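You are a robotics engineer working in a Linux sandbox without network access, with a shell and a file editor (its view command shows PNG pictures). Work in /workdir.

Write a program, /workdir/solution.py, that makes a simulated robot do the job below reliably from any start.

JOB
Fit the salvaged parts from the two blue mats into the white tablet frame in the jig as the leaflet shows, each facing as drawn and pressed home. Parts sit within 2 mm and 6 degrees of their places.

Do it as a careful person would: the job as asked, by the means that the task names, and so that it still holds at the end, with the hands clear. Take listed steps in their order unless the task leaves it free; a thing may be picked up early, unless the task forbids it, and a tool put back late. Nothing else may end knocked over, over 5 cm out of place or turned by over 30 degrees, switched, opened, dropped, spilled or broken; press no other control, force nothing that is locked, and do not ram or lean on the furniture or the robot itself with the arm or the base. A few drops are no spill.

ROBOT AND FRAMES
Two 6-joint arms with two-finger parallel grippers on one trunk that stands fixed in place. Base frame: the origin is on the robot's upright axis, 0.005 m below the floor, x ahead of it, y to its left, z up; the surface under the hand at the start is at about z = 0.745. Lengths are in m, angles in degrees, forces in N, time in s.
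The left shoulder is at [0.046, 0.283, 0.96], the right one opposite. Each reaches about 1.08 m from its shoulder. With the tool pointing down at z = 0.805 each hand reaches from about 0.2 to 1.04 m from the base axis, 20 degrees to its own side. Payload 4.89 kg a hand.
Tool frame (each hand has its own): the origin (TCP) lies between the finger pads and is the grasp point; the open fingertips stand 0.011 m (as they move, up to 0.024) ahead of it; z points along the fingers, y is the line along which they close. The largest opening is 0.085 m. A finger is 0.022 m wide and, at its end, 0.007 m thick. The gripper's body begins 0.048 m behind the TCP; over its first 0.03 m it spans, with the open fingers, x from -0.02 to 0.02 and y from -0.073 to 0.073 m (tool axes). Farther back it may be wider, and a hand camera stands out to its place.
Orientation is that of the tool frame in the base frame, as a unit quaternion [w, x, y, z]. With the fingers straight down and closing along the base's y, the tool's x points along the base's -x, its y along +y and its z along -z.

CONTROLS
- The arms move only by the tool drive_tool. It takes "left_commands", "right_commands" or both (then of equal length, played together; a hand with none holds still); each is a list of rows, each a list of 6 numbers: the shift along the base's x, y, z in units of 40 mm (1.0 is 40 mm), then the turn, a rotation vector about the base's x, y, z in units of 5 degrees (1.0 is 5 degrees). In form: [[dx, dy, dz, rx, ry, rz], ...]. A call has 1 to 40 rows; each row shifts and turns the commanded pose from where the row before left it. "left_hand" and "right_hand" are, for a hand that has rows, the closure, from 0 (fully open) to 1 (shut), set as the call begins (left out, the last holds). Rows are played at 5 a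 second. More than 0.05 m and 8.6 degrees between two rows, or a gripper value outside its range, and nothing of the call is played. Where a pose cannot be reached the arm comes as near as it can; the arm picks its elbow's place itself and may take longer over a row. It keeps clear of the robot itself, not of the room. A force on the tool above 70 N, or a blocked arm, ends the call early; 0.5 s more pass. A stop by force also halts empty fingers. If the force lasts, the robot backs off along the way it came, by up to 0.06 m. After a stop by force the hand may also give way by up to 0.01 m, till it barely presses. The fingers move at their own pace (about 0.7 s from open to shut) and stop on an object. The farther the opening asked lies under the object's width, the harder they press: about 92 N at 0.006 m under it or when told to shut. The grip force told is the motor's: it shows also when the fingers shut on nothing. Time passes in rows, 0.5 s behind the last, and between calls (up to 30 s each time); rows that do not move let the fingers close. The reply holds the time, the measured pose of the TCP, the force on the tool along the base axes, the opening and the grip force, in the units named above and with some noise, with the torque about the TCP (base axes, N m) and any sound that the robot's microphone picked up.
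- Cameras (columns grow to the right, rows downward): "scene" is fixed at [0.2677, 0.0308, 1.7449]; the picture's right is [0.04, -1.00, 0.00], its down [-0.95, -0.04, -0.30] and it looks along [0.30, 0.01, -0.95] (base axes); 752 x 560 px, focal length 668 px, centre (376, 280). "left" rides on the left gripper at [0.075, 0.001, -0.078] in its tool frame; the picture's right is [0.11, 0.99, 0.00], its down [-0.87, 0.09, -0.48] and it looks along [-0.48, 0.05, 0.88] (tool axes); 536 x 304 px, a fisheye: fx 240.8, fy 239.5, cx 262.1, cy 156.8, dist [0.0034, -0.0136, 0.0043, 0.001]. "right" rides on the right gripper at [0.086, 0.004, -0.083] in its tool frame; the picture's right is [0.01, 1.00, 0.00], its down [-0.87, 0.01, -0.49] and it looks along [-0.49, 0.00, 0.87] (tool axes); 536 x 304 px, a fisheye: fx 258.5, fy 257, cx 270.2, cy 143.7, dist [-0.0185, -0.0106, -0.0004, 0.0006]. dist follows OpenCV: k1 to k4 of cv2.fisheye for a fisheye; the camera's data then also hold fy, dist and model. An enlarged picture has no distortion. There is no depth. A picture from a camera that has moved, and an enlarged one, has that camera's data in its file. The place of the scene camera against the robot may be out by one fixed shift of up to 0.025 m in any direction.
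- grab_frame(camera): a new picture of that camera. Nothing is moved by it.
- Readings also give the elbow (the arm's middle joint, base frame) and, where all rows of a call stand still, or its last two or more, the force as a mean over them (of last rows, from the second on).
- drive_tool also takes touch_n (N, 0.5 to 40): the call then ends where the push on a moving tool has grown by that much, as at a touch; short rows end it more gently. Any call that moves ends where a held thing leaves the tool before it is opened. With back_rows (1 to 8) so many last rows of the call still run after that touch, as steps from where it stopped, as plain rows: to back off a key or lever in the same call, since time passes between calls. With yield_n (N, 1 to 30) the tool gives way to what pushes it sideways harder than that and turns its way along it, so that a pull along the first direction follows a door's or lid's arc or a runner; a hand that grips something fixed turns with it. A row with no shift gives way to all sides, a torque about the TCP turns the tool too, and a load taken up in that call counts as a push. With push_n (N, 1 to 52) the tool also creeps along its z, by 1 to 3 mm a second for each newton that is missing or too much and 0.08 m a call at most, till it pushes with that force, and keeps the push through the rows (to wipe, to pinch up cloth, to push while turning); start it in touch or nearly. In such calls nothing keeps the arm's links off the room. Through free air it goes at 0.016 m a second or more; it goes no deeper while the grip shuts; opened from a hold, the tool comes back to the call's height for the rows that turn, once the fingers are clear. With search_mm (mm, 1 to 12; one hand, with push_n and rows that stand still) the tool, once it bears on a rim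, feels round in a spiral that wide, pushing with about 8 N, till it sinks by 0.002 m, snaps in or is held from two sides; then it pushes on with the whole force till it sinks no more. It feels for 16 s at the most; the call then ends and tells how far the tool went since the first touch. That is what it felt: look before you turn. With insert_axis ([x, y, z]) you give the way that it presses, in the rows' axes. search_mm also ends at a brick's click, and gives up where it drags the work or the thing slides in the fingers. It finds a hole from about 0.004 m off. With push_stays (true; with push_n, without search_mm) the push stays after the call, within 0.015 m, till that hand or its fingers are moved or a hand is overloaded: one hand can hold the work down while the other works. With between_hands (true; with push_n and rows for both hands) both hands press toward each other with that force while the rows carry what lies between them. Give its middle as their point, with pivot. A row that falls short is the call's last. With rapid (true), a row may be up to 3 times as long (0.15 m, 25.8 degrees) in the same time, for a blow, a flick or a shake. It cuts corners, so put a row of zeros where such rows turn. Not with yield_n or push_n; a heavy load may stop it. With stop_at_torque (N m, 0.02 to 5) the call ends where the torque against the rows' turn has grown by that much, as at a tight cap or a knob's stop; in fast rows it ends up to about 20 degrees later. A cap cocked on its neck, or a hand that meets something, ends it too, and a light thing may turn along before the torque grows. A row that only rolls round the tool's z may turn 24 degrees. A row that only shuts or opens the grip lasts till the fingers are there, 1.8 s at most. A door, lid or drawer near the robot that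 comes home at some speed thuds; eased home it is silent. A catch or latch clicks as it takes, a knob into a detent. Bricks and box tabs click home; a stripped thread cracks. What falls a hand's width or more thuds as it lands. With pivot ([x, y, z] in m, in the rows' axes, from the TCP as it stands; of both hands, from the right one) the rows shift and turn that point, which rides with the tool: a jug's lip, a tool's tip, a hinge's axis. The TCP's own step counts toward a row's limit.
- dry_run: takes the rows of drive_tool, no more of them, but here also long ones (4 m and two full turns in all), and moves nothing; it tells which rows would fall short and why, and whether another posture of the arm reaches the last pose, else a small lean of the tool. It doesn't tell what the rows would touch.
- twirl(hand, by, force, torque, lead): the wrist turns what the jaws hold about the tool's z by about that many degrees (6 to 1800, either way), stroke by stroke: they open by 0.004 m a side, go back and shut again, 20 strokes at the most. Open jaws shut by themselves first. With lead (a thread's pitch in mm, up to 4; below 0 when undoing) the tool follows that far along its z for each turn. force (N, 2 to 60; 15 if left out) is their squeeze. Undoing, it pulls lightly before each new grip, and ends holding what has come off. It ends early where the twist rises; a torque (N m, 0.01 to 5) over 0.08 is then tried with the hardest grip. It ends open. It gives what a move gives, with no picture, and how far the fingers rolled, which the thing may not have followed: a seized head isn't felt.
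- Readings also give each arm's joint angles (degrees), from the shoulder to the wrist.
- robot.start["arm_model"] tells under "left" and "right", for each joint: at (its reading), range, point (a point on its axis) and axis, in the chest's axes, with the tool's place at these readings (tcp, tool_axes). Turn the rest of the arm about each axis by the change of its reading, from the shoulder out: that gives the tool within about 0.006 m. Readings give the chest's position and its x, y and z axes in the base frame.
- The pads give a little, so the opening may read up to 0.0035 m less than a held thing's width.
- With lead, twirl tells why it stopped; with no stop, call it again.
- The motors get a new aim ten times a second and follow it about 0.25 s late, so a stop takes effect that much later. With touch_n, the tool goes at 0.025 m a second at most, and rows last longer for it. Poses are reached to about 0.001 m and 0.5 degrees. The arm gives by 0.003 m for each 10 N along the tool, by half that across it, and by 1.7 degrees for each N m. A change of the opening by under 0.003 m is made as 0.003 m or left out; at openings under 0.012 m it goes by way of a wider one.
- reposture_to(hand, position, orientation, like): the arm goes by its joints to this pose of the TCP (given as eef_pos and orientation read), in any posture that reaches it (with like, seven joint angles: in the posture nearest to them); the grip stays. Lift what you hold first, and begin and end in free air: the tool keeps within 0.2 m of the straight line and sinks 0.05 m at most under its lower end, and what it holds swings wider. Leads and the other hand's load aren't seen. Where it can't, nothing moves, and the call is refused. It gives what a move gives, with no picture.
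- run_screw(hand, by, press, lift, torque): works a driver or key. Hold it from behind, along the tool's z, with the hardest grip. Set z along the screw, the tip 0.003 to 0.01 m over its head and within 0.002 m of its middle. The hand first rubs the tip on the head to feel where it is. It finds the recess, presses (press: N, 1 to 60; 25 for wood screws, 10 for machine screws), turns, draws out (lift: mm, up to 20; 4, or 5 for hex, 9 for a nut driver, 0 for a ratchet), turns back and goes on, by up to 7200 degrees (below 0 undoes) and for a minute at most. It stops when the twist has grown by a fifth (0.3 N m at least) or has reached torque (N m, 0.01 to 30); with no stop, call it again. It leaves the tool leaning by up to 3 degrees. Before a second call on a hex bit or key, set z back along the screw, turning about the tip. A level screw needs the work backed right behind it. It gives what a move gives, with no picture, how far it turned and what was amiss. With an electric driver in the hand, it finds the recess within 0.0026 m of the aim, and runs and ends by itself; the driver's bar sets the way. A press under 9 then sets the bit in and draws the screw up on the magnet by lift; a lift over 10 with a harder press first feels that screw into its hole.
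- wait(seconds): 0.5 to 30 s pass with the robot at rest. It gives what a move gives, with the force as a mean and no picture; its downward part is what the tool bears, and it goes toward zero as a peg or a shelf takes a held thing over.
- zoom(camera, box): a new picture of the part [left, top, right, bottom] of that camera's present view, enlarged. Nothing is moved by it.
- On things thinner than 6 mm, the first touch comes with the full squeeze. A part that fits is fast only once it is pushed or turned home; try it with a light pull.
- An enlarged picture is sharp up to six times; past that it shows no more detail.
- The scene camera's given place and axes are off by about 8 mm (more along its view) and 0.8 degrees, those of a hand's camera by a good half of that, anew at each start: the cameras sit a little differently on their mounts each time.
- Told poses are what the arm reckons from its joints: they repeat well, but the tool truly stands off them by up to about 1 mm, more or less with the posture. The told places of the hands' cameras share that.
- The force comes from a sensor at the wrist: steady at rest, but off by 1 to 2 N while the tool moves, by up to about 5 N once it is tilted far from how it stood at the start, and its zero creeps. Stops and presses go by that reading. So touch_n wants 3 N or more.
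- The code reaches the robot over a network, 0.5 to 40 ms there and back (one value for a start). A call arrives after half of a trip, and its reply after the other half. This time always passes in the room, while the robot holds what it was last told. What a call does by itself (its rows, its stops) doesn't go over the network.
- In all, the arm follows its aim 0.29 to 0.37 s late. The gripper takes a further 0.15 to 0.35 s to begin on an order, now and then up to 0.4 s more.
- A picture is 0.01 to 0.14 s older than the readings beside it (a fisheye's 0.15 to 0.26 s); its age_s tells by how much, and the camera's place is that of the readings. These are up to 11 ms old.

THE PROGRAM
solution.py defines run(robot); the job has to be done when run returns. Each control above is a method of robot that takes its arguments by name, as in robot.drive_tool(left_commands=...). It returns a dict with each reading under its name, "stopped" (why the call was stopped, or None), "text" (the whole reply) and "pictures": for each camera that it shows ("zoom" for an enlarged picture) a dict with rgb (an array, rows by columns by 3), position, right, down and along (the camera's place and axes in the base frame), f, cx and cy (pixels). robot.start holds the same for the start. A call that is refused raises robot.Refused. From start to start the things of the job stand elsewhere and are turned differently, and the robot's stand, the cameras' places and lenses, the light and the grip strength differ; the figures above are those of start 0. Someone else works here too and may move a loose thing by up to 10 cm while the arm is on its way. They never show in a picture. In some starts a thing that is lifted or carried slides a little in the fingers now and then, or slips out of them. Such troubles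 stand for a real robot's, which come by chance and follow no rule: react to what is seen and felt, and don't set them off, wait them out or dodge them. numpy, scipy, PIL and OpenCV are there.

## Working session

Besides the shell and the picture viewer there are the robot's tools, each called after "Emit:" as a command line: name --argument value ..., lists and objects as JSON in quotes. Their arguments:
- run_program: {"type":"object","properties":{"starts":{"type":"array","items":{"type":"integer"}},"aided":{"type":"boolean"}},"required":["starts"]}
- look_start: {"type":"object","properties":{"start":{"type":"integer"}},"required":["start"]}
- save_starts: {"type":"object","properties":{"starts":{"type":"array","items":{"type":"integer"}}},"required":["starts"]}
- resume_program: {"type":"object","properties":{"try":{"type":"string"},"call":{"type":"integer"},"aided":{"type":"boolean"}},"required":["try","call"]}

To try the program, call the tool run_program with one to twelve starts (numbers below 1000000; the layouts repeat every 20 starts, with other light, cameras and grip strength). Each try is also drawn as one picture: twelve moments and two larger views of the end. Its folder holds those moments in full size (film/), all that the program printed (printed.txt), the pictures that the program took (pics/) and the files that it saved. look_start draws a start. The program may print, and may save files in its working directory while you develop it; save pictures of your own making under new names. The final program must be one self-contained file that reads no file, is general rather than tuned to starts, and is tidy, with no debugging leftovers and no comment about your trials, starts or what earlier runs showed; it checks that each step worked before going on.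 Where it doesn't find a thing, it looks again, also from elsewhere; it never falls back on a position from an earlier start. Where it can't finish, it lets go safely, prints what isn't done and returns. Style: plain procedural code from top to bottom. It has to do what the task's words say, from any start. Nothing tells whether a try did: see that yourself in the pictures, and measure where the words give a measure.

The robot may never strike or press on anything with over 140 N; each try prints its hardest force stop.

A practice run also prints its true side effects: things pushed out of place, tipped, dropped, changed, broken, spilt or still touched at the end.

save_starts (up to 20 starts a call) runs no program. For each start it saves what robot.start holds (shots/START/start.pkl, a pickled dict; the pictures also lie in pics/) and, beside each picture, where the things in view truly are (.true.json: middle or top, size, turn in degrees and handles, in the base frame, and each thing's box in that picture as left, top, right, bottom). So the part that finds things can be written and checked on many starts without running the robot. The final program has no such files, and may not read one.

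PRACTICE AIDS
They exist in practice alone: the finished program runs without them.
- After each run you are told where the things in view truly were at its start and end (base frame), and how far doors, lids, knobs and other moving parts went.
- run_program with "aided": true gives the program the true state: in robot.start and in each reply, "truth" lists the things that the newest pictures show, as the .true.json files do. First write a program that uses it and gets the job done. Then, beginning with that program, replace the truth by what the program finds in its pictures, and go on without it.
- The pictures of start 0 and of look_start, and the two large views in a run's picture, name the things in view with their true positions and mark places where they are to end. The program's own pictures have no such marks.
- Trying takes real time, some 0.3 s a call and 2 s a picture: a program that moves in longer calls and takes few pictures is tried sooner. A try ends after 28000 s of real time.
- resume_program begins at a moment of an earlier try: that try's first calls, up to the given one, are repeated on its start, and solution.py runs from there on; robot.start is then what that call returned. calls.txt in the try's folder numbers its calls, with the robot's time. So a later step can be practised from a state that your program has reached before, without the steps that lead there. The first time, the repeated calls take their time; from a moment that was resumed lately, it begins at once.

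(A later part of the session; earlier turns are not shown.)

```bash
cd /workdir/dev; ls; ls ../runs | tail -30; wc -l s1_models.py s2_vision.py s3_robot.py s4_survey.py s5_task.py devtail.py; cat build.sh; cat sm.py
```

```text
L5.pkl
PP.pkl
PW.pkl
a.py
b1.py
b2.py
b2a.py
b3.py
base.py
build.sh
cases.pkl
devtail.py
e1.py
e2.py
e3.py
e4.py
ed.py
fit2.py
fitframe.py
frame0.pkl
geo.py
off.py
old
old2
old3
old4
parts1.py
parts2.py
q.py
s1_models.py
s2_vision.py
s3_robot.py
s4_survey.py
s5_task.py
seats.py
show.sh
sm.py
sm7.py
t1.py
t10.py
t11.py
t12.py
t13.py
t14.py
t15.py
t2.py
t3.py
t4.py
t5.py
t6.py
t7.py
t8.py
t9.py
tr.py
viz.py
x1.py
x10.py
x11.py
x2.py
x3.py
x4.py
x5.py
x6.py
x7.py
x8.py
x9.py
026_start127
026_start141
026_start155
027_start155
028_start127
028_start141
028_start151
028_start154
028_start155
029_start201
029_start207
029_start208
029_start210
029_start211
029_start213
029_start215
029_start217
029_start218
029_start219
030_start228
031_start221
031_start227
031_start230
031_start231
031_start232
031_start233
031_start235
031_start237
031_start238
031_start239
   94 s1_models.py
  386 s2_vision.py
  172 s3_robot.py
  287 s4_survey.py
  478 s5_task.py
   58 devtail.py
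 1475 total
#!/bin/bash
# build.sh piece...   (dev build)
cd /workdir/dev; (cat s1_models.py; echo; echo; cat s2_vision.py s3_robot.py "$@" devtail.py) > ../solution.py; python3 -m py_compile ../solution.py
import sys,re,glob
V_=('-v' in sys.argv)
for d in [a for a in sys.argv[1:] if a!='-v']:
    print(d); line=''; last=None
    for l in open(d+'/log.txt'):
        w=l.split()
        if len(w)<3 or not w[0].isdigit(): continue
        k=w[2]
        P=lambda i=0:[float(x) for x in re.findall(r'<([^>]*)>',l)[i].replace('|','').split()]
        V=lambda i=0:[float(x) for x in re.findall(r'\[([^\]]*)\]',l)[i].split()]
        if k=='.':
            if 'heard' in l: line+='*'+re.search(r'heard: *(\w+)',l).group(1)+' '
            if 'stopped' in l and 'as much as' not in l and 'left the tool' not in l: line+='STOP@'+w[0]+' '
            continue
        if k=='=====':
            if 'tip' in w: s='TIP'+w[-1]
            elif 'slide' in w: s='SLIDE'
            else:
                p=P(); i=w.index('face'); s='%s%s>%s'%(w[i-1][0],w[i+1],w[i+2])+('(%.0f,%.0f,%.0f,%.0f c%.0f)'%(p[0],p[1],p[3],p[4],float(w[i+3])) if w[3]==last and not fresh else '')
            if w[3]==last and not fresh: line+='\n    %s %s '%(w[0],s)
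            else: print(line); line=w[0].rjust(4)+' '+w[3][:6].ljust(6)+' '+s[0]+' '
            last=w[3]; fresh=False
        elif k=='spot' and float(l.split('<')[0].split()[-1])<0.6: line+='spot:%s %s '%(w[3],l.split('<')[0].split()[-1])
        elif k=='see' and float(w[3])<0.62: line+='q%.2f '%float(w[3])
        elif k=='frame' and w[3]=='again': line+='FA '
        elif k=='frame' and (float(w[3])<0.8 or max(map(abs,P()[:3]))>2): line+='F%.2f(%.1f,%.1f,%.1f) '%(float(w[3]),*P()[:3])
        elif k=='search': line+='S%s '%l.split('<')[0].split()[-1][:4]
        elif k=='examine': line+='e%s:%.0f '%(w[3],100*float(w[4])) if V_ else {'0':'e','-':'x'}.get(w[3],'')
        elif k=='change' and V_: line+='c%.0f '%(100*float(w[3]))
        elif k=='TRUE': line+='{none} ' if w[3]=='none' else '{%s° %.0f,%.0f,%.0f e%.0f} '%(w[4],*V(),(V(1)[0]**2+V(1)[1]**2)**.5)
        elif k=='touched' and (V_ or abs(float(w[3]))>1.5): line+='t%.1f '%float(w[3])
        elif k=='grip': line+='g%.0f/%.1f '%(float(w[4]),float(w[6]))+('w%.1f '%float(w[3]) if abs(float(w[3]))>1 else '')
        elif k in('hover','slid'):
            p=P()
            if V_ or float(w[3])<.6 or max(abs(p[0]),abs(p[1]))>1: line+='%s%.1f(%.1f,%.1f) '%(k[0],float(w[3]),p[0],p[1])
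        elif k=='landed': line+='L%.1f '%P()[2]
        elif k=='released':
            p=P()
            if V_ or max(abs(p[0]),abs(p[1]),abs(p[3])/4)>.8: line+='R[%.1f %.1f %.0f] '%(p[0],p[1],p[3])
        elif k=='top' and V_: line+='T%.1f '%float(w[3])
        elif k=='pressed': line+='P%.0f '%V()[2]
        elif k=='flat': line+='flat%.1f '%(max(V())); fresh=max(V())<.9
        elif k in('NO','ERR','Traceback','real','STOP'):
            s=' '.join(w[(k=='ERR')+2:])
            for a,b in(('dev drop','DROP'),('did not get','MISS'),('not where','GONE'),('left the tool','SLIP'),('slipped','SLIP'),('come free','STUCK'),('this way up','NOSNAP'),('not reach','REACH')):
                if a in s: s=b
            line+=s[:100]+' '
    print(line)
```

```bash
cd /workdir/dev; cat s5_task.py
```

```text
# ---------------------------------------------------------------- choosing a grip

def bay_of(job):
    """A free place on the frame's floor, turned so that the nearer hand can lean far across it to its own side."""
    place = carry(job.frame, (0, 15, 0))
    hand = min(job.hands, key=lambda hand: length(place[:2] - hand.axis))
    side = np.sign(hand.axis[1])
    return pose_of(place, wrist_turn(hand, pose_of(place + (0, 250 * side, 0)))[0] + 90 + 90 * side)


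def topples(part):
    return part.model.size.min() < part.model.height


def width_in(part, grip):
    return np.abs(grip[:2, 1]) @ part.model.size


def foot_of(part):
    """The height of the part's lowest corner."""
    return around(part.model, part.pose)[:, 2].min()


def tops_of(things):
    return [carry(pose, model.spots * (1.08, 1.08, 1)) for model, pose in things]


def ridges(job):
    """Points on what stands out of the frame: its rim, the seats' corners and the fitted parts."""
    points = [carry(job.frame, border_of((0, 0, *(job.model.size - 4), 0, 4.4), 3)[0])]
    for part in job.parts:
        top = raised(seat_of(job, part), 2 if part.seat[2, 3] < 1 else 0.6)
        points += [around(part.faces[TOP], top, margins) for margins in ((1, 1), (1, -3), (-3, 1))]
    return np.vstack(points + tops_of(fitted_parts(job)))


def obstacles(job, part):
    """Points on the ground round the part, the frame, the jig, the mats' edges, the stands and the other parts."""
    ground = ground_grid((*part.pose[:2, 3], foot_of(part)), 75, 3).reshape(-1, 3)
    borders = [(job.frame, job.model.size + more, -3) for more in (JIG, 2 * JIG)]
    borders += [(mat, 2 * half, part.home[2, 3] - STAND - mat[2, 3]) for mat, half in job.mats]
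    edges = [carry(pose, border_of((0, 0, *size, 0, height), 3)[0]) for pose, size, height in borders]
    stands = [carry(other.home, other.faces[TOP].spots[::5] * (0.85, 0.85, 0)) for other in job.parts]
    return np.vstack([ground, ridges(job), *edges, *stands, *tops_of(other_parts(job, part))])


def held_off(points, tips, width):
    """How far short of this pose of their tips the points would stop the open fingers."""
    x, y, z = carry(inverse(tips), points).T
    return z[(np.abs(x) < 12.5) & (np.abs(np.abs(y) - width / 2 - 6) < 6.5)].max(initial=0)


def leaning(grip, lean):
    """The grip leant over, with the fingertips' lower corner where their middle was."""
    return grip @ pose_of(pitch=lean) @ pose_of((11 if lean < 0 else -11, 0, 0))


def bite_of(part, grip):
    """How far the pads reach down the part's sides, where it is widest; 0 if they hardly meet it."""
    model, width = part.model, width_in(part, grip)
    x, y, z = carry(inverse(grip), model.points[model.drops >= 0] * (1, 1, 0) + (0, 0, model.height)).T
    met = z[(np.abs(x) < 11) & (y > width / 2 - 0.3) & (z > 0)]
    return min(met.max(), model.height) if len(met) * model.spacing > 2 and width < WIDEST - 15 else 0


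def spare_grips(part):
    """Grips for a part that lies close to other things, each with its cost."""
    grips = []
    for turn in range(0, 360, 90):
        half = width_in(part, pose_of(yaw=turn + 90)) / 2
        for along in np.linspace(-half - 7, half + 7, 15):
            grip = pose_of(yaw=turn) @ pose_of((along, 0, 0))
            overhang = max(abs(along) - half - 2, 0) / 2
            grips += [(grip, 2 + abs(along) / 5 + overhang), (leaning(grip, 25), 4 + abs(along - 2) / 5)]
    return grips


def reach_cost(job, hand, poses):
    """Prefer a short reach and an upright hand, clear of the leaflet and with the camera on the near side."""
    reach = max(stretch(hand, nudged(tips, (0, 0, 50))) for tips in poses)
    cost = reach / 100 + 1000 * (reach > REACH)
    for tips in poses:
        _, pitch, roll = angles_of(tips)
        x, y, z = (carry(tips, [(-70, 0, 105), (0, 0, 230)]) - job.frame[:3, 3]).T
        cost += np.max((x + 40 - LEAFLET - z / 3) * (np.abs(y) < 280), initial=0) / 5
        cost += 2 * max(0, -tips[0, 0]) + abs(roll) / 8 + abs(pitch) / 25
        cost += 1000 * (abs(wrist_turn(hand, tips)[1]) > 168 or abs(roll) > 30 or not -32 < pitch < 50)
    return cost


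def choose_grip(job, part, first_try):
    """The hand, the fingertips' pose on the part, and whether that takes it to its seat or only to the bay.

    Returns None if no grip has a fair chance.
    """
    points, options = obstacles(job, part), []
    grips = [(nudged(part.grip, (0, 0, 0, flip)), 0) for flip in (0, 180)] + ([] if first_try else spare_grips(part))
    targets = [(True, seat_of(job, part), 0)] if part.face == TOP else []
    targets.append((False, bay_of(job), 100 if first_try or len(part.faces) == 1 or lies_in_bay(job, part) else 5))
    for same, (grip, cost) in itertools.product(range(0, 360, period_of(part)), grips):
        pose, width, bite = nudged(part.pose, (0, 0, 0, same)), width_in(part, grip), bite_of(part, grip)
        start = pose @ grip
        high = 0 if first_try else held_off(points, start, width)
        if bite - high < 0.5:
            continue
        risk = 6 * max(min(3.5, part.model.height) + high - bite, 0) + high
        risk += sum(abs(miss[:3, 1] @ start[:3, 1]) * 100 / (10 + length((miss - start)[:2, 3])) for miss in part.misses)
        for hand, (to_seat, target, detour) in itertools.product(job.hands, targets):
            drop = max(held_off(points, target @ grip, width) - high, 0) if cost else 0
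            total = cost + risk + detour + 3 * drop + reach_cost(job, hand, [start, target @ grip])
            options.append((-total, hand, pose, grip, to_seat))
    if not options or best_of(options)[0] < -1000:
        return None
    total, hand, part.pose, grip, to_seat = best_of(options)
    note("=====", part.name, hand.name, "face", part.face, "seat" if to_seat else "bay", -total, grip)  #DEV
    return use_hand(job, hand), grip, to_seat


def period_of(part):
    """The turn after which the part looks the same as it lies."""
    return {TOP: part.period, SIDE: 180, BACK: min(part.period, 180)}[part.face]


# ---------------------------------------------------------------- fitting the parts

# The leaflet's steps: the part, its seat in the frame's drawing, the turn after which it looks the same,
# the grip (place along its x, turn of the hand, depth under its top) and whether it snaps in.
STEPS = [
    ("charging board", (82, -57, 0.7), 360, (0, 90, 3.6), True),
    ("main board", (-13, -57, 0.55), 360, (-52, 0, 4.2), True),
    ("square shield can", (-13, -57, 3.2), 90, (0, 0, 3.5), True),
    ("long shield can", (-51, -57, 3.2), 180, (0, 90, 3.5), True),
    ("flex link", (54, -57, 3.35), 180, (0, 90, 4.6), True),
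    ("headphone jack", (-103, -61, 0), 360, (0, 0, 3.7), True),
    ("side key", (-120.55, 44.45, 0), 180, (0, 90, 3.7), True),
    ("camera module", (-99, 66, 0), 90, (0, 0, 4.2), True),
    ("aerial block", (-93, 30, 0), 180, (0, 0, 3.6), True),
    ("buzzer motor", (104, 38, 0), 90, (0, 0, 4.2), True),
    ("narrow board", (96, 68, 0.55), 360, (0, 90, 3.5), True),
    ("speaker", (-102, -16, 0), 180, (0, 0, 3.9), False),
    ("speaker", (104, -8, 0), 180, (0, 0, 3.9), False),
    ("battery", (-41, 20, 0), 360, (0, 90, 3.7), False),
    ("battery", (41, 20, 0), 360, (0, 90, 3.7), False),
]
GIVE = np.array([0.37, 0.37, 0.43])  # how far the arm gives way, in mm for each newton


def see_frame(job, hand, part, pose):
    """Measure the frame while the part at this pose hides some of it."""
    if not track_frame(job, hand, [(part.model, pose)]):
        raise RuntimeError("the frame is not to be seen")


def see_part(hand, part, guess, radius, turn):
    """A close view of the part, how well it shows and where; of its like-looking turns that nearest to the guess."""
    view = look(hand, around(part.model, guess, radius + 6), 600)
    quality, pose = recognise(view, part.model, guess, radius, turn, (0, -4, 4))
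    note("  see", quality, inverse(guess) @ pose)  #DEV
    keep("see " + part.name, views=[view], pose=pose, guess=guess, scale=_D.scale, face=part.face)  #DEV
    turned = angles_of(inverse(guess) @ pose)[0]
    return view, quality, nudged(pose, (0, 0, 0, wrapped(turned, period_of(part)) - turned))


def touch_top(hand, part, yaw, above=8):
    """Set the shut fingertips on the middle of the part; returns how much higher it is than it looked."""
    top = carry(part.pose, (0, 0, part.model.height))
    move(hand, pose_of(top + (0, 0, tip_reach(0) + above), yaw), 0)
    drive(hand, [STILL], 0)
    lower(hand, above + 6)
    return fingertips(hand)[2] - top[2]


def measure_part(hand, part, grip, radius):
    """Find just where the level part lies, from above and from the side."""
    guess, yaw = level(part.pose), angles_of(part.pose @ grip)[0]
    point_camera(hand, guess[:3, 3], 175, yaw, 20)
    above, quality, pose = see_part(hand, part, guess, radius, 180 if part.face == TOP else 10)
    if quality < LIKELY or length(turn_between(guess, pose)) > 20:
        raise RuntimeError("the %s is not where it was" % part.name)
    move(hand, pose_of(pose[:3, 3] + (0, 0, 36 + part.model.height), yaw))
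    aside, quality, second = see_part(hand, part, level(pose), 7, 4)
    if quality > LIKELY and part.face != SIDE:
        pose = triangulate([above, aside], [pose, second], part.model)
    part.pose = level(pose)
    note("seen", part.pose, "moved", inverse(guess) @ part.pose)  #DEV


def close_on(hand, width):
    """Shut the fingers on a thing of that width, gently if that is firm enough; tells whether they have it."""
    drive(hand, [STILL], width - (3 if width > 12 else 1.7))
    if read(hand, "grasp_force") < 8:
        drive(hand, [STILL], width - 7)
    return holds(hand) and abs(opening_of(hand) - width) < 2.3


def pick_up(job, hand, part, grip, higher=0):
    """Grip the part, which felt so much higher than it looked, by its edges and lift it; returns its pose in the hand."""
    width = width_in(part, grip)
    off_stand = length((part.pose - part.home)[:3, 3] / (15, 15, 4)) > 1
    to_ground = abs(angles_of(grip)[1]) > 1 or part.face == SIDE or off_stand and part.model.height < 4.3
    height = -4 if to_ground else higher + part.model.height - part.depth - 0.7 * len(part.misses)
    ridge = held_off(ridges(job), part.pose @ grip, width)
    if ridge > 0:
        height = max(height, ridge + 0.2)
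    goal = nudged(part.pose, (0, 0, height)) @ nudged(grip, (0, 0, tip_reach(width)))
    clear = job.frame[2, 3] + 16 - foot_of(part)
    above = raised(goal, max(clear - 4, 18, part.model.height + 8) - height)
    part.misses.append(part.pose @ grip)
    move(hand, above, width + 7)
    drive(hand, [STILL], width + 7)
    if length((hand_pose(hand) - above)[:3, 3]) > 4 or length(turn_between(hand_pose(hand), above)) > 4:
        raise RuntimeError("the %s arm does not reach the %s that way" % (hand.name, part.name))
    free = load_on(hand)
    if lower(hand, hand_pose(hand)[2, 3] - goal[2, 3]):
        drive(hand, [row((0, 0, -2)), STILL])
    held = inverse(grip)
    held[:3, 3] = carry(inverse(hand_pose(hand)), raised(part.pose, higher / 2)[:3, 3]) * (1, 0, 1)
    caught = close_on(hand, width) and not hand.snapped
    note("grip", opening_of(hand) - width, read(hand, "grasp_force"), "depth", higher + part.model.height - carry(inverse(part.pose), fingertips(hand))[2], read(hand, "force"), held)  #DEV
    if caught:
        drive(hand, [row((0, 0, 2))] * 5 + [STILL] * 3)
        note("load", load_on(hand) - free)  #DEV
    if not caught or not holds(hand):
        raise RuntimeError("the fingers did not get the %s" % part.name)
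    if (load_on(hand) - free)[2] < -1.8 or length(load_on(hand) - free) > 3.5:
        raise RuntimeError("the %s does not come free" % part.name)
    part.misses, part.sightings, part.lost = [], [], True
    rise(hand, max(clear - 2, 6))
    return held


def slide_clear(job, part):
    """Drag a part that is hard to grip towards open ground, with the shut fingertips."""
    points = obstacles(job, part)
    points = points[points[:, 2] > min(foot_of(part) + 1.5, job.frame[2, 3] + 3)]
    steps = [carry(pose_of(yaw=yaw), (22, 0, 0)) for yaw in range(0, 360, 20)]
    rooms = [sum(outside_by((0, 0, *part.model.size, 0), carry(inverse(part.pose), points - share * step)).min()
                 for share in (0.3, 1)) for step in steps]
    step = steps[np.argmax(rooms)]
    note("=====", part.name, "slide", np.rint(step))  #DEV
    hand, part.misses = nearer_hand(job, part.pose[:3, 3]), []
    touch_top(hand, part, 0, 22)
    drive(hand, [STILL] * 2 + [row(step / 12)] * 12, push_n=4)
    rise(hand, 30)
    part.pose = pose_of(step / 2) @ part.pose


def hold_at(hand, part, held, pose, stride=10):
    """Carry the part to this pose."""
    mishap(hand, part, held, pose, stride)  #DEV
    move(hand, pose @ inverse(held), stride=stride)
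    if not holds(hand):
        raise RuntimeError("the %s slipped out on the way" % part.name)


def put_in_bay(hand, part, held, pose):
    hold_at(hand, part, held, raised(pose, 26), 20)
    hold_at(hand, part, held, raised(pose, 16))
    lower(hand, 22)
    release(hand)
    part.pose, part.lost = pose_of(pose[:3, 3]), False


def lies_in_bay(job, part):
    offset = inverse(bay_of(job)) @ part.pose
    return length(offset[:2, 3]) < 28 and offset[2, 2] > 0.98 and abs(wrapped(angles_of(offset)[0], period_of(part))) < 50


def tip_over(job, part):
    """Give a part that lies in the bay a quarter turn about its length."""
    bay, half = bay_of(job), part.model.size[1] / 2
    turned = angles_of(inverse(bay) @ part.pose)[0]
    part.pose = nudged(part.pose, (0, 0, 0, wrapped(turned, period_of(part)) - turned))
    place, lean, roll = (0.7 - half, 0, 65) if part.face == SIDE else (half + 1.6 * (part.model.height - 3.4), -32, 102)
    note("=====", part.name, "tip face", part.face)  #DEV
    hand, grip = nearer_hand(job, bay[:3, 3]), leaning(pose_of((0, place, 0), -90), lean)
    measure_part(hand, part, grip, 4)
    held = pick_up(job, hand, part, grip)
    part.doubted = False
    put_in_bay(hand, part, held, bay @ pose_of(roll=roll) @ pose_of((0, half, 0)))


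def see_held(hand, part, held):
    """How the part sits in the fingers now."""
    guess = hand_pose(hand) @ held
    view = look(hand, around(part.model, guess, 12), 600)
    freedom = (*np.abs(held[:2, :2].T) @ (2, 0.5), 0.1, 0.5, 0.3, 0.3)
    pose, share = fit_pose([view], part.model, guess, freedom)
    note("hover", share, inverse(guess) @ pose, "grip", read(hand, "grasp_force"))  #DEV
    keep("hover " + part.name, views=[view], pose=pose, guess=guess, scale=_D.scale, tool=hand_pose(hand))  #DEV
    if share < 0.5:
        quality, slid = recognise(view, part.model, guess, 8, 3)
        note("slid", quality, inverse(guess) @ slid)  #DEV
        pose = slid if quality > GOOD else guess
    return inverse(hand_pose(hand)) @ pose


def rub(hand, direction, force):
    """Shift what the hand bears on to and fro, so that it finds its way in."""
    step = direction * (1, 1, 0)
    drive(hand, [STILL] * 2 + [row(step)] * 3 + [row(-step)] * 6 + [row(step)] * 3, push_n=force)


def press(hand, limit):
    """Push harder and harder till the part snaps in, steering against any sideways force; then ease off."""
    steered = np.zeros(3)
    for force in (*range(8, limit, 6), limit, limit):
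        if hand.snapped:
            break
        aside = np.rint(read(hand, "force") * GIVE * (1, 1, 0))
        drive(hand, [row(aside)] + [STILL] * 3, push_n=force)
        steered += aside
    note("pressed", read(hand, "force"), hand.snapped, steered)  #DEV
    drive(hand, [row((read(hand, "force") * GIVE * (0, 0, 1) - steered) / 5)] * 5)


def put_on_seat(job, hand, part, held):
    """Carry the part over its seat, line it up by sight, lower it and let go.

    A part that would topple is pressed in while it is held.
    """
    for height, stride in ((24, 24), (9, 10)):
        hold_at(hand, part, held, raised(seat_of(job, part), height), stride)
        see_frame(job, hand, part, hand_pose(hand) @ held)
    if not topples(part):
        held = see_held(hand, part, held)
    seat = seat_of(job, part)
    seat = mischief(part, seat)  #DEV
    hold_at(hand, part, held, raised(seat, 8))
    lower(hand, 11)
    part.pose, part.lost = seat, False
    note("landed", inverse(part.pose) @ hand_pose(hand) @ held, "tips", fingertips(hand)[2] - seat[2, 3], read(hand, "force"), hand.snapped)  #DEV
    if topples(part) and not hand.snapped:
        rub(hand, seat[:3, 1], 4)
        press(hand, 26)
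    release(hand)


def on_its_seat(job, hand, part):
    """Look from above whether the part lies between its seat's corners."""
    for yaw, tilt in ((0, 20), (40, 8)):
        point_camera(hand, seat_of(job, part)[:3, 3], 175, yaw, tilt)
        see_frame(job, hand, part, seat_of(job, part))
        seat = raised(seat_of(job, part), 1)
        view, quality, pose = see_part(hand, part, seat, 10, 180)
        if quality > LIKELY:
            part.pose = along_sight(view, pose, (seat - pose)[2, 3])
            offset = inverse(seat) @ part.pose
            note("released", offset)  #DEV
            return np.abs(offset[:2, 3]).max() < 1.2 and abs(angles_of(offset)[0]) < 5
    return False


def lies_flat(job, hand, part):
    """Look from two sides whether all of the part's corners are down."""
    views, poses = [], []
    for yaw in (45, -45):
        point_camera(hand, seat_of(job, part)[:3, 3], 175, yaw, 0)
        see_frame(job, hand, part, seat_of(job, part))
        view, _, pose = see_part(hand, part, seat_of(job, part), 5, 8)
        back = inverse(seat_of(job, part))
        view.camera, view.blockers = back @ view.camera, [(back @ box, *ends) for box, *ends in view.blockers]
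        views.append(view)
        poses.append(back @ pose)
    offset, share = fit_pose(views, part.model, triangulate(views, poses, part.model), (2, 2, 2, 3, 5, 5), (1, 0.6, 0.4))
    note("flat", offset, around(part.model, offset)[:, 2], share)  #DEV
    return share > LIKELY and length(offset[:2, 3]) < 1.5 and around(part.model, offset)[:, 2].max() < 0.9


def press_home(job, hand, part):
    """Press the part in with the shut fingertips; tells whether it snapped in or, if it has no catch, lies flat."""
    for again in (False, True):
        if not on_its_seat(job, hand, part) or hand.snapped:
            return hand.snapped
        touch_top(hand, part, wrapped(angles_of(part.pose)[0] + 90 * part.model.size.argmax(), 180))
        note("top", fingertips(hand)[2] - seat_of(job, part)[2, 3] - part.model.height, hand.snapped)  #DEV
        if again:
            rub(hand, part.pose[:3, 0], 5)
            rub(hand, part.pose[:3, 1], 5)
        press(hand, 52)
        rise(hand, 40)
        if hand.snapped or not part.snaps and lies_flat(job, hand, part):
            return True
    part.doubted = True
    return False


def take_step(job, part, first_try):
    """Fit the part, or else lay it so that it can be fitted next; tells whether it is home."""
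    if part.face != TOP and lies_in_bay(job, part) and len(part.misses) < 2:
        tip_over(job, part)
        return False
    choice = choose_grip(job, part, first_try) if len(part.misses) < 3 else None
    if choice is None:
        slide_clear(job, part)
        return False
    (hand, grip, to_seat), higher = choice, 0
    if first_try:
        measure_part(hand, part, grip, 14)
        if not topples(part):
            higher = touch_top(hand, part, angles_of(part.pose @ grip)[0])
            note("touched", higher)  #DEV
            rise(hand, 10)
    held = pick_up(job, hand, part, grip, higher)
    if not to_seat:
        put_in_bay(hand, part, held, bay_of(job))
        return False
    put_on_seat(job, hand, part, held)
    return press_home(job, hand, part)


def fit_part(job, part):
    """Bring the part to its seat and press it home; when a step goes wrong, find it again and go on from there."""
    before = overview(job, part)
    for hand in job.hands:
        hand.snapped = False
    for attempt in range(24):
        try:
            if attempt:
                hand = nearer_hand(job, job.frame[:3, 3])
                point_camera(hand, job.frame[:3, 3], 220, 0, 12)
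                track_frame(job, hand)
                find(job, part, likely_places(job, part, before))
            part.done = take_step(job, part, attempt == 0)
        except job.troubles as trouble:
            print("Trying again: %s." % trouble)
            note("ERR", trouble)  #DEV
            for hand in job.hands:
                let_go(hand)
            part.done = any(hand.snapped for hand in job.hands)
        if part.done:
            return
    raise RuntimeError("the %s could not be fitted" % part.name)


def take_stock(job):
    """Measure the cameras and the frame, then find the mats and the parts on them."""
    left, right = job.hands
    frame, scale = spot_frame(use_hand(job, left))
    frame, scale = calibrate(left, frame, scale)
    job.frame, second_scale = calibrate(use_hand(job, right), frame, scale)
    scale = (scale + second_scale) / 2
    _D.scale = job.scale = scale  #DEV
    _D.job = job  #DEV
    job.model, job.mats = build_model(DRAWINGS["frame"], scale), find_mats(job)
    for name, seat, period, (along, turn, depth), snaps in STEPS:
        faces = [build_model(drawing, scale, face != TOP) for face, drawing in enumerate(faces_of(name))]
        job.parts.append(SimpleNamespace(
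            name=name, faces=faces, seat=pose_of(np.multiply(seat, scale)), period=period, snaps=snaps,
            grip=pose_of((along * scale, 0, 0), turn), depth=depth, face=TOP, model=faces[TOP], pose=None, home=None,
            misses=[], sightings=[], lost=True, doubted=False, done=False))
    spot_parts(job)


def run(robot):
    job = SimpleNamespace(hands=[new_hand(robot, "left"), new_hand(robot, "right")], parts=[],
                          troubles=(RuntimeError, robot.Refused))
    try:
        take_stock(job)
        for part in job.parts:
            fit_part(job, part)
        for part in job.parts:
            part.done = part.snaps or on_its_seat(job, nearer_hand(job, part.home[:3, 3]), part)
            if not part.done:
                fit_part(job, part)
        print("All %d parts are fitted." % len(job.parts))
    except (*job.troubles, LookupError) as trouble:
        left = [part.name for part in job.parts if not part.done] if job.parts else ["all parts"]
        print("Stopped: %s. Not fitted: %s." % (trouble, ", ".join(left) or "none"))
        note("STOP", traceback.format_exc())  #DEV
    for hand in job.hands:
        try:
            let_go(hand)
            park(hand)
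        except job.troubles as trouble:
            print("The %s hand is not clear: %s." % (hand.name, trouble))
```

```bash
cd /workdir/dev; python3 sm.py ../runs/031_start227 ../runs/031_start231 ../runs/031_start238 ../runs/031_start239 ../runs/031_start237
```

```text
../runs/031_start227
e
  63 chargi r g23/3.7 L1.7 F0.99(-2.4,-0.8,-2.1) R[4.0 -0.3 2] e
    100 l0>seat(0,0,0,0 c11) g21/4.3 L2.8 F0.98(-2.7,-6.0,-0.3) *snap P29 
 134 main   r g23/3.1 L1.3 *snap P31 
 175 square l g21/3.8 L1.6 *snap P12 
 212 long   l g22/2.4 h0.7(-0.4,-1.3) SLIP e
    244 l0>seat(-3,0,0,0 c14) g19/2.1 L1.1 *snap P41 
 277 flex   l g18/5.0 L2.8 R[-0.1 -11.0 -27] e
    312 l0>seat(20,0,0,0 c15) g30/4.3 SLIP e
    332 l2>bay(0,6,90,0 c15) g23/3.0 e
    352 TIP2 g19/-3.8 e
    377 TIP1 g22/10.4 e
    402 l0>seat(0,0,90,0 c7) g24/2.7 F0.81(1.0,3.7,-0.1) h0.6(0.3,-0.5) L2.0 *snap P20 
 435 headph l g50/4.3 L2.2 *snap P17 
 474 side   l g76/3.5 *snap L-2.0 
 502 camera l g36/4.3 L-2.4 F0.17(0.6,-3.2,0.3) FA q0.16 q0.05 e
    546 l0>seat(0,0,0,0 c9) g18/3.7 L-2.1 *snap P42 
 580 aerial l g23/3.0 L0.4 *snap P1 
 617 buzzer l g20/4.4 h0.5(0.1,-0.1) L0.9 *snap P-0 
 652 narrow l g22/4.1 L3.0 *snap P13 
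 691 speake l g20/3.9 L0.3 P53 flat0.1 
 742 speake l g19/3.6 L1.3 P52 flat-0.3 
 793 batter r g21/4.2 L0.1 P53 flat0.3 
 846 batter l g24/4.0 L5.3 P52 flat0.5 real 1801.986 cpu 215.706 
../runs/031_start231
e
  63 chargi l g16/3.4 L2.0 *snap P49 
 106 main   l g16/3.3 L2.6 *snap P32 
 146 square r g17/3.1 L1.1 *snap P7 
 184 long   l g16/2.8 L2.2 *snap P21 
 222 flex   l t-1.7 g18/4.6 L3.5 *snap P24 
 261 headph l g27/3.3 L2.0 *snap P19 
 301 side   l g41/3.2 SLIP e
    326 l1>bay(0,0,90,0 c11) g16/4.0 e
    347 TIP1 g18/4.5 e
    372 l0>seat(0,0,90,0 c6) g16/4.0 L0.1 P26 P51 P50 ee
    451 l2>bay(7,-0,180,25 c19) g9/-0.3 w1.1 e
    472 TIP2 g16/-0.9 e
    497 TIP1 g17/4.4 e
    522 l0>seat(0,0,90,0 c6) g16/3.7 L0.2 *snap P15 *pop *snap P2 
 552 camera l g22/4.4 L-0.1 *snap P1 
 587 aerial l g17/3.6 L1.9 *snap P31 
 627 buzzer l g15/4.4 L0.7 *snap P14 
 664 narrow l g16/2.8 L1.5 *snap P39 
 707 speake l g17/3.7 SLIP e
    736 l0>seat(0,0,0,0 c8) g17/4.0 L1.4 P49 flat-0.1 
 779 speake r g16/3.3 L1.4 P55 flat0.2 
 832 batter l g16/3.7 SLIP e
    859 l0>seat(0,0,90,0 c7) g17/4.0 L4.4 P52 flat0.3 
 903 batter l g17/4.1 L0.7 P54 flat0.4 real 1929.360 cpu 193.088 
../runs/031_start238
e
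  65 chargi r g16/3.5 L2.8 *snap P27 
 105 main   l g16/3.8 L1.3 *snap P35 
 147 square r g18/2.5 L2.4 *snap P5 
 183 long   r g17/3.0 L2.5 *snap P15 
 220 flex   r g17/4.4 L2.6 *snap P20 
 258 headph l g43/4.1 L1.0 *snap P38 
 300 side   l g62/3.8 L0.8 *snap P4 
 328 camera l g36/4.6 L0.5 *snap P0 
 365 aerial r g18/3.3 SLIP e
    394 r0>bay(0,0,90,0 c15) g29/3.2 e
    416 l0>seat(0,0,0,0 c7) g19/3.2 F0.96(3.0,-0.1,-0.2) L1.6 *snap P7 
 446 buzzer r g26/4.6 L1.7 *snap P6 
 482 narrow r g16/3.4 L2.1 *snap P13 
 520 speake l g15/4.2 L0.7 P46 flat-0.1 
 571 speake l g19/4.0 SLIP e
    598 l0>seat(8,-0,180,25 c13) g17/0.5 L2.8 P51 flat0.1 
 642 batter l g19/4.2 L0.7 P49 flat0.3 
 693 batter l g16/3.6 SLIP e
    720 l0>seat(0,0,90,0 c19) g19/4.5 L2.5 R[-0.3 1.5 0] F0.73(-0.2,0.1,0.3) e
    748 l0>seat(0,0,90,0 c7) g20/5.2 h0.9(-0.1,-1.4) L2.5 P55 flat0.4 real 1677.625 cpu 157.692 
../runs/031_start239
e
  61 chargi l g23/3.4 L2.2 *snap P13 
  99 main   r g28/3.9 L0.8 F0.99(0.0,2.1,-0.5) R[-1.2 -2.8 3] e
    134 l0>seat(-53,0,0,0 c18) g0/2.6 w-6.7 MISS e
    150 l0>seat(-53,0,0,0 c23) g0/2.5 w-6.7 MISS e
    166 r0>seat(0,0,0,0 c31) g0/1.3 w-6.7 MISS e
    180 SLIDE F0.93(-0.6,-3.5,0.2) e
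    193 l0>seat(-53,0,0,0 c14) g0/2.7 w-8.7 MISS e
    209 l0>seat(-53,0,0,0 c21) g0/2.7 w-8.7 MISS ee
    234 r0>seat(0,0,0,0 c32) g0/1.1 w-7.5 MISS e
    248 SLIDE F0.28(-0.0,1.7,-0.1) FA e
    267 l0>seat(-53,0,0,0 c7) g28/6.2 L3.4 *snap P14 
 298 square l g24/2.4 L0.6 *snap P7 
 334 long   l g28/2.8 L0.6 *snap P7 
 370 flex   l g23/4.5 L2.1 *snap P0 
 405 headph l g48/3.5 L0.3 P51 F0.98(-1.8,-4.4,0.0) P52 F0.38(-0.9,3.9,-0.5) FA e
    483 l0>seat(0,0,0,0 c7) g46/4.8 L-2.3 P51 P52 F0.98(0.3,-2.9,-0.6) e
    547 l0>seat(0,0,0,0 c6) g48/4.0 h0.3(0.1,-0.0) s0.6(-1.2,0.6) L-2.0 P52 *snap P18 
 598 side   r g78/4.0 L0.7 *snap P7 
 627 camera l g37/4.5 L0.9 *snap P18 
 665 aerial l g23/4.1 L2.0 *snap P-0 
 700 buzzer l g27/4.3 L-0.1 *snap P0 
 735 narrow l g28/3.1 h0.6(0.4,-0.5) L1.8 *snap P7 
 772 speake r g20/4.1 MISS e
    794 r0>bay(0,0,-90,0 c14) g23/4.9 e
    814 r0>seat(0,0,0,0 c7) g23/3.5 L1.3 P52 flat-0.1 
 857 speake r g24/4.3 L1.5 P53 flat0.3 
 908 batter l g23/3.1 L0.0 P50 flat0.4 
 961 batter l g29/3.4 L0.4 P50 flat0.5 real 1990.926 cpu 195.188 
../runs/031_start237
ee
  69 chargi l g21/3.7 L2.2 *snap P38 
 110 main   l g20/3.5 L7.5 *snap P24 
 150 square r g21/3.5 L2.1 *snap P1 
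 185 long   r g20/3.8 L2.3 *snap P7 
 221 flex   r g20/4.9 L2.8 *snap P0 
 256 headph r g43/3.5 *snap L0.2 
 287 side   l g68/3.8 L0.7 P26 *snap 
 320 camera r g16/4.5 L3.0 *snap P13 
 357 aerial r g20/2.8 L1.1 *snap P15 
 394 buzzer r g25/4.0 L0.5 *snap P20 
 432 narrow r g20/2.9 L1.5 *snap P42 
 475 speake l g19/3.7 L0.7 P51 flat0.0 
 527 speake r g21/3.3 SLIP e
    554 r0>seat(-7,0,0,0 c13) g2/1.0 w-8.6 MISS e
    568 r0>seat(10,-0,180,25 c19) g19/-1.1 L1.9 P53 flat-0.0 
 612 batter l g20/4.2 L0.4 P53 flat0.2 
 664 batter r g20/4.0 L0.5 P51 flat0.3 real 1520.017 cpu 145.980 
```

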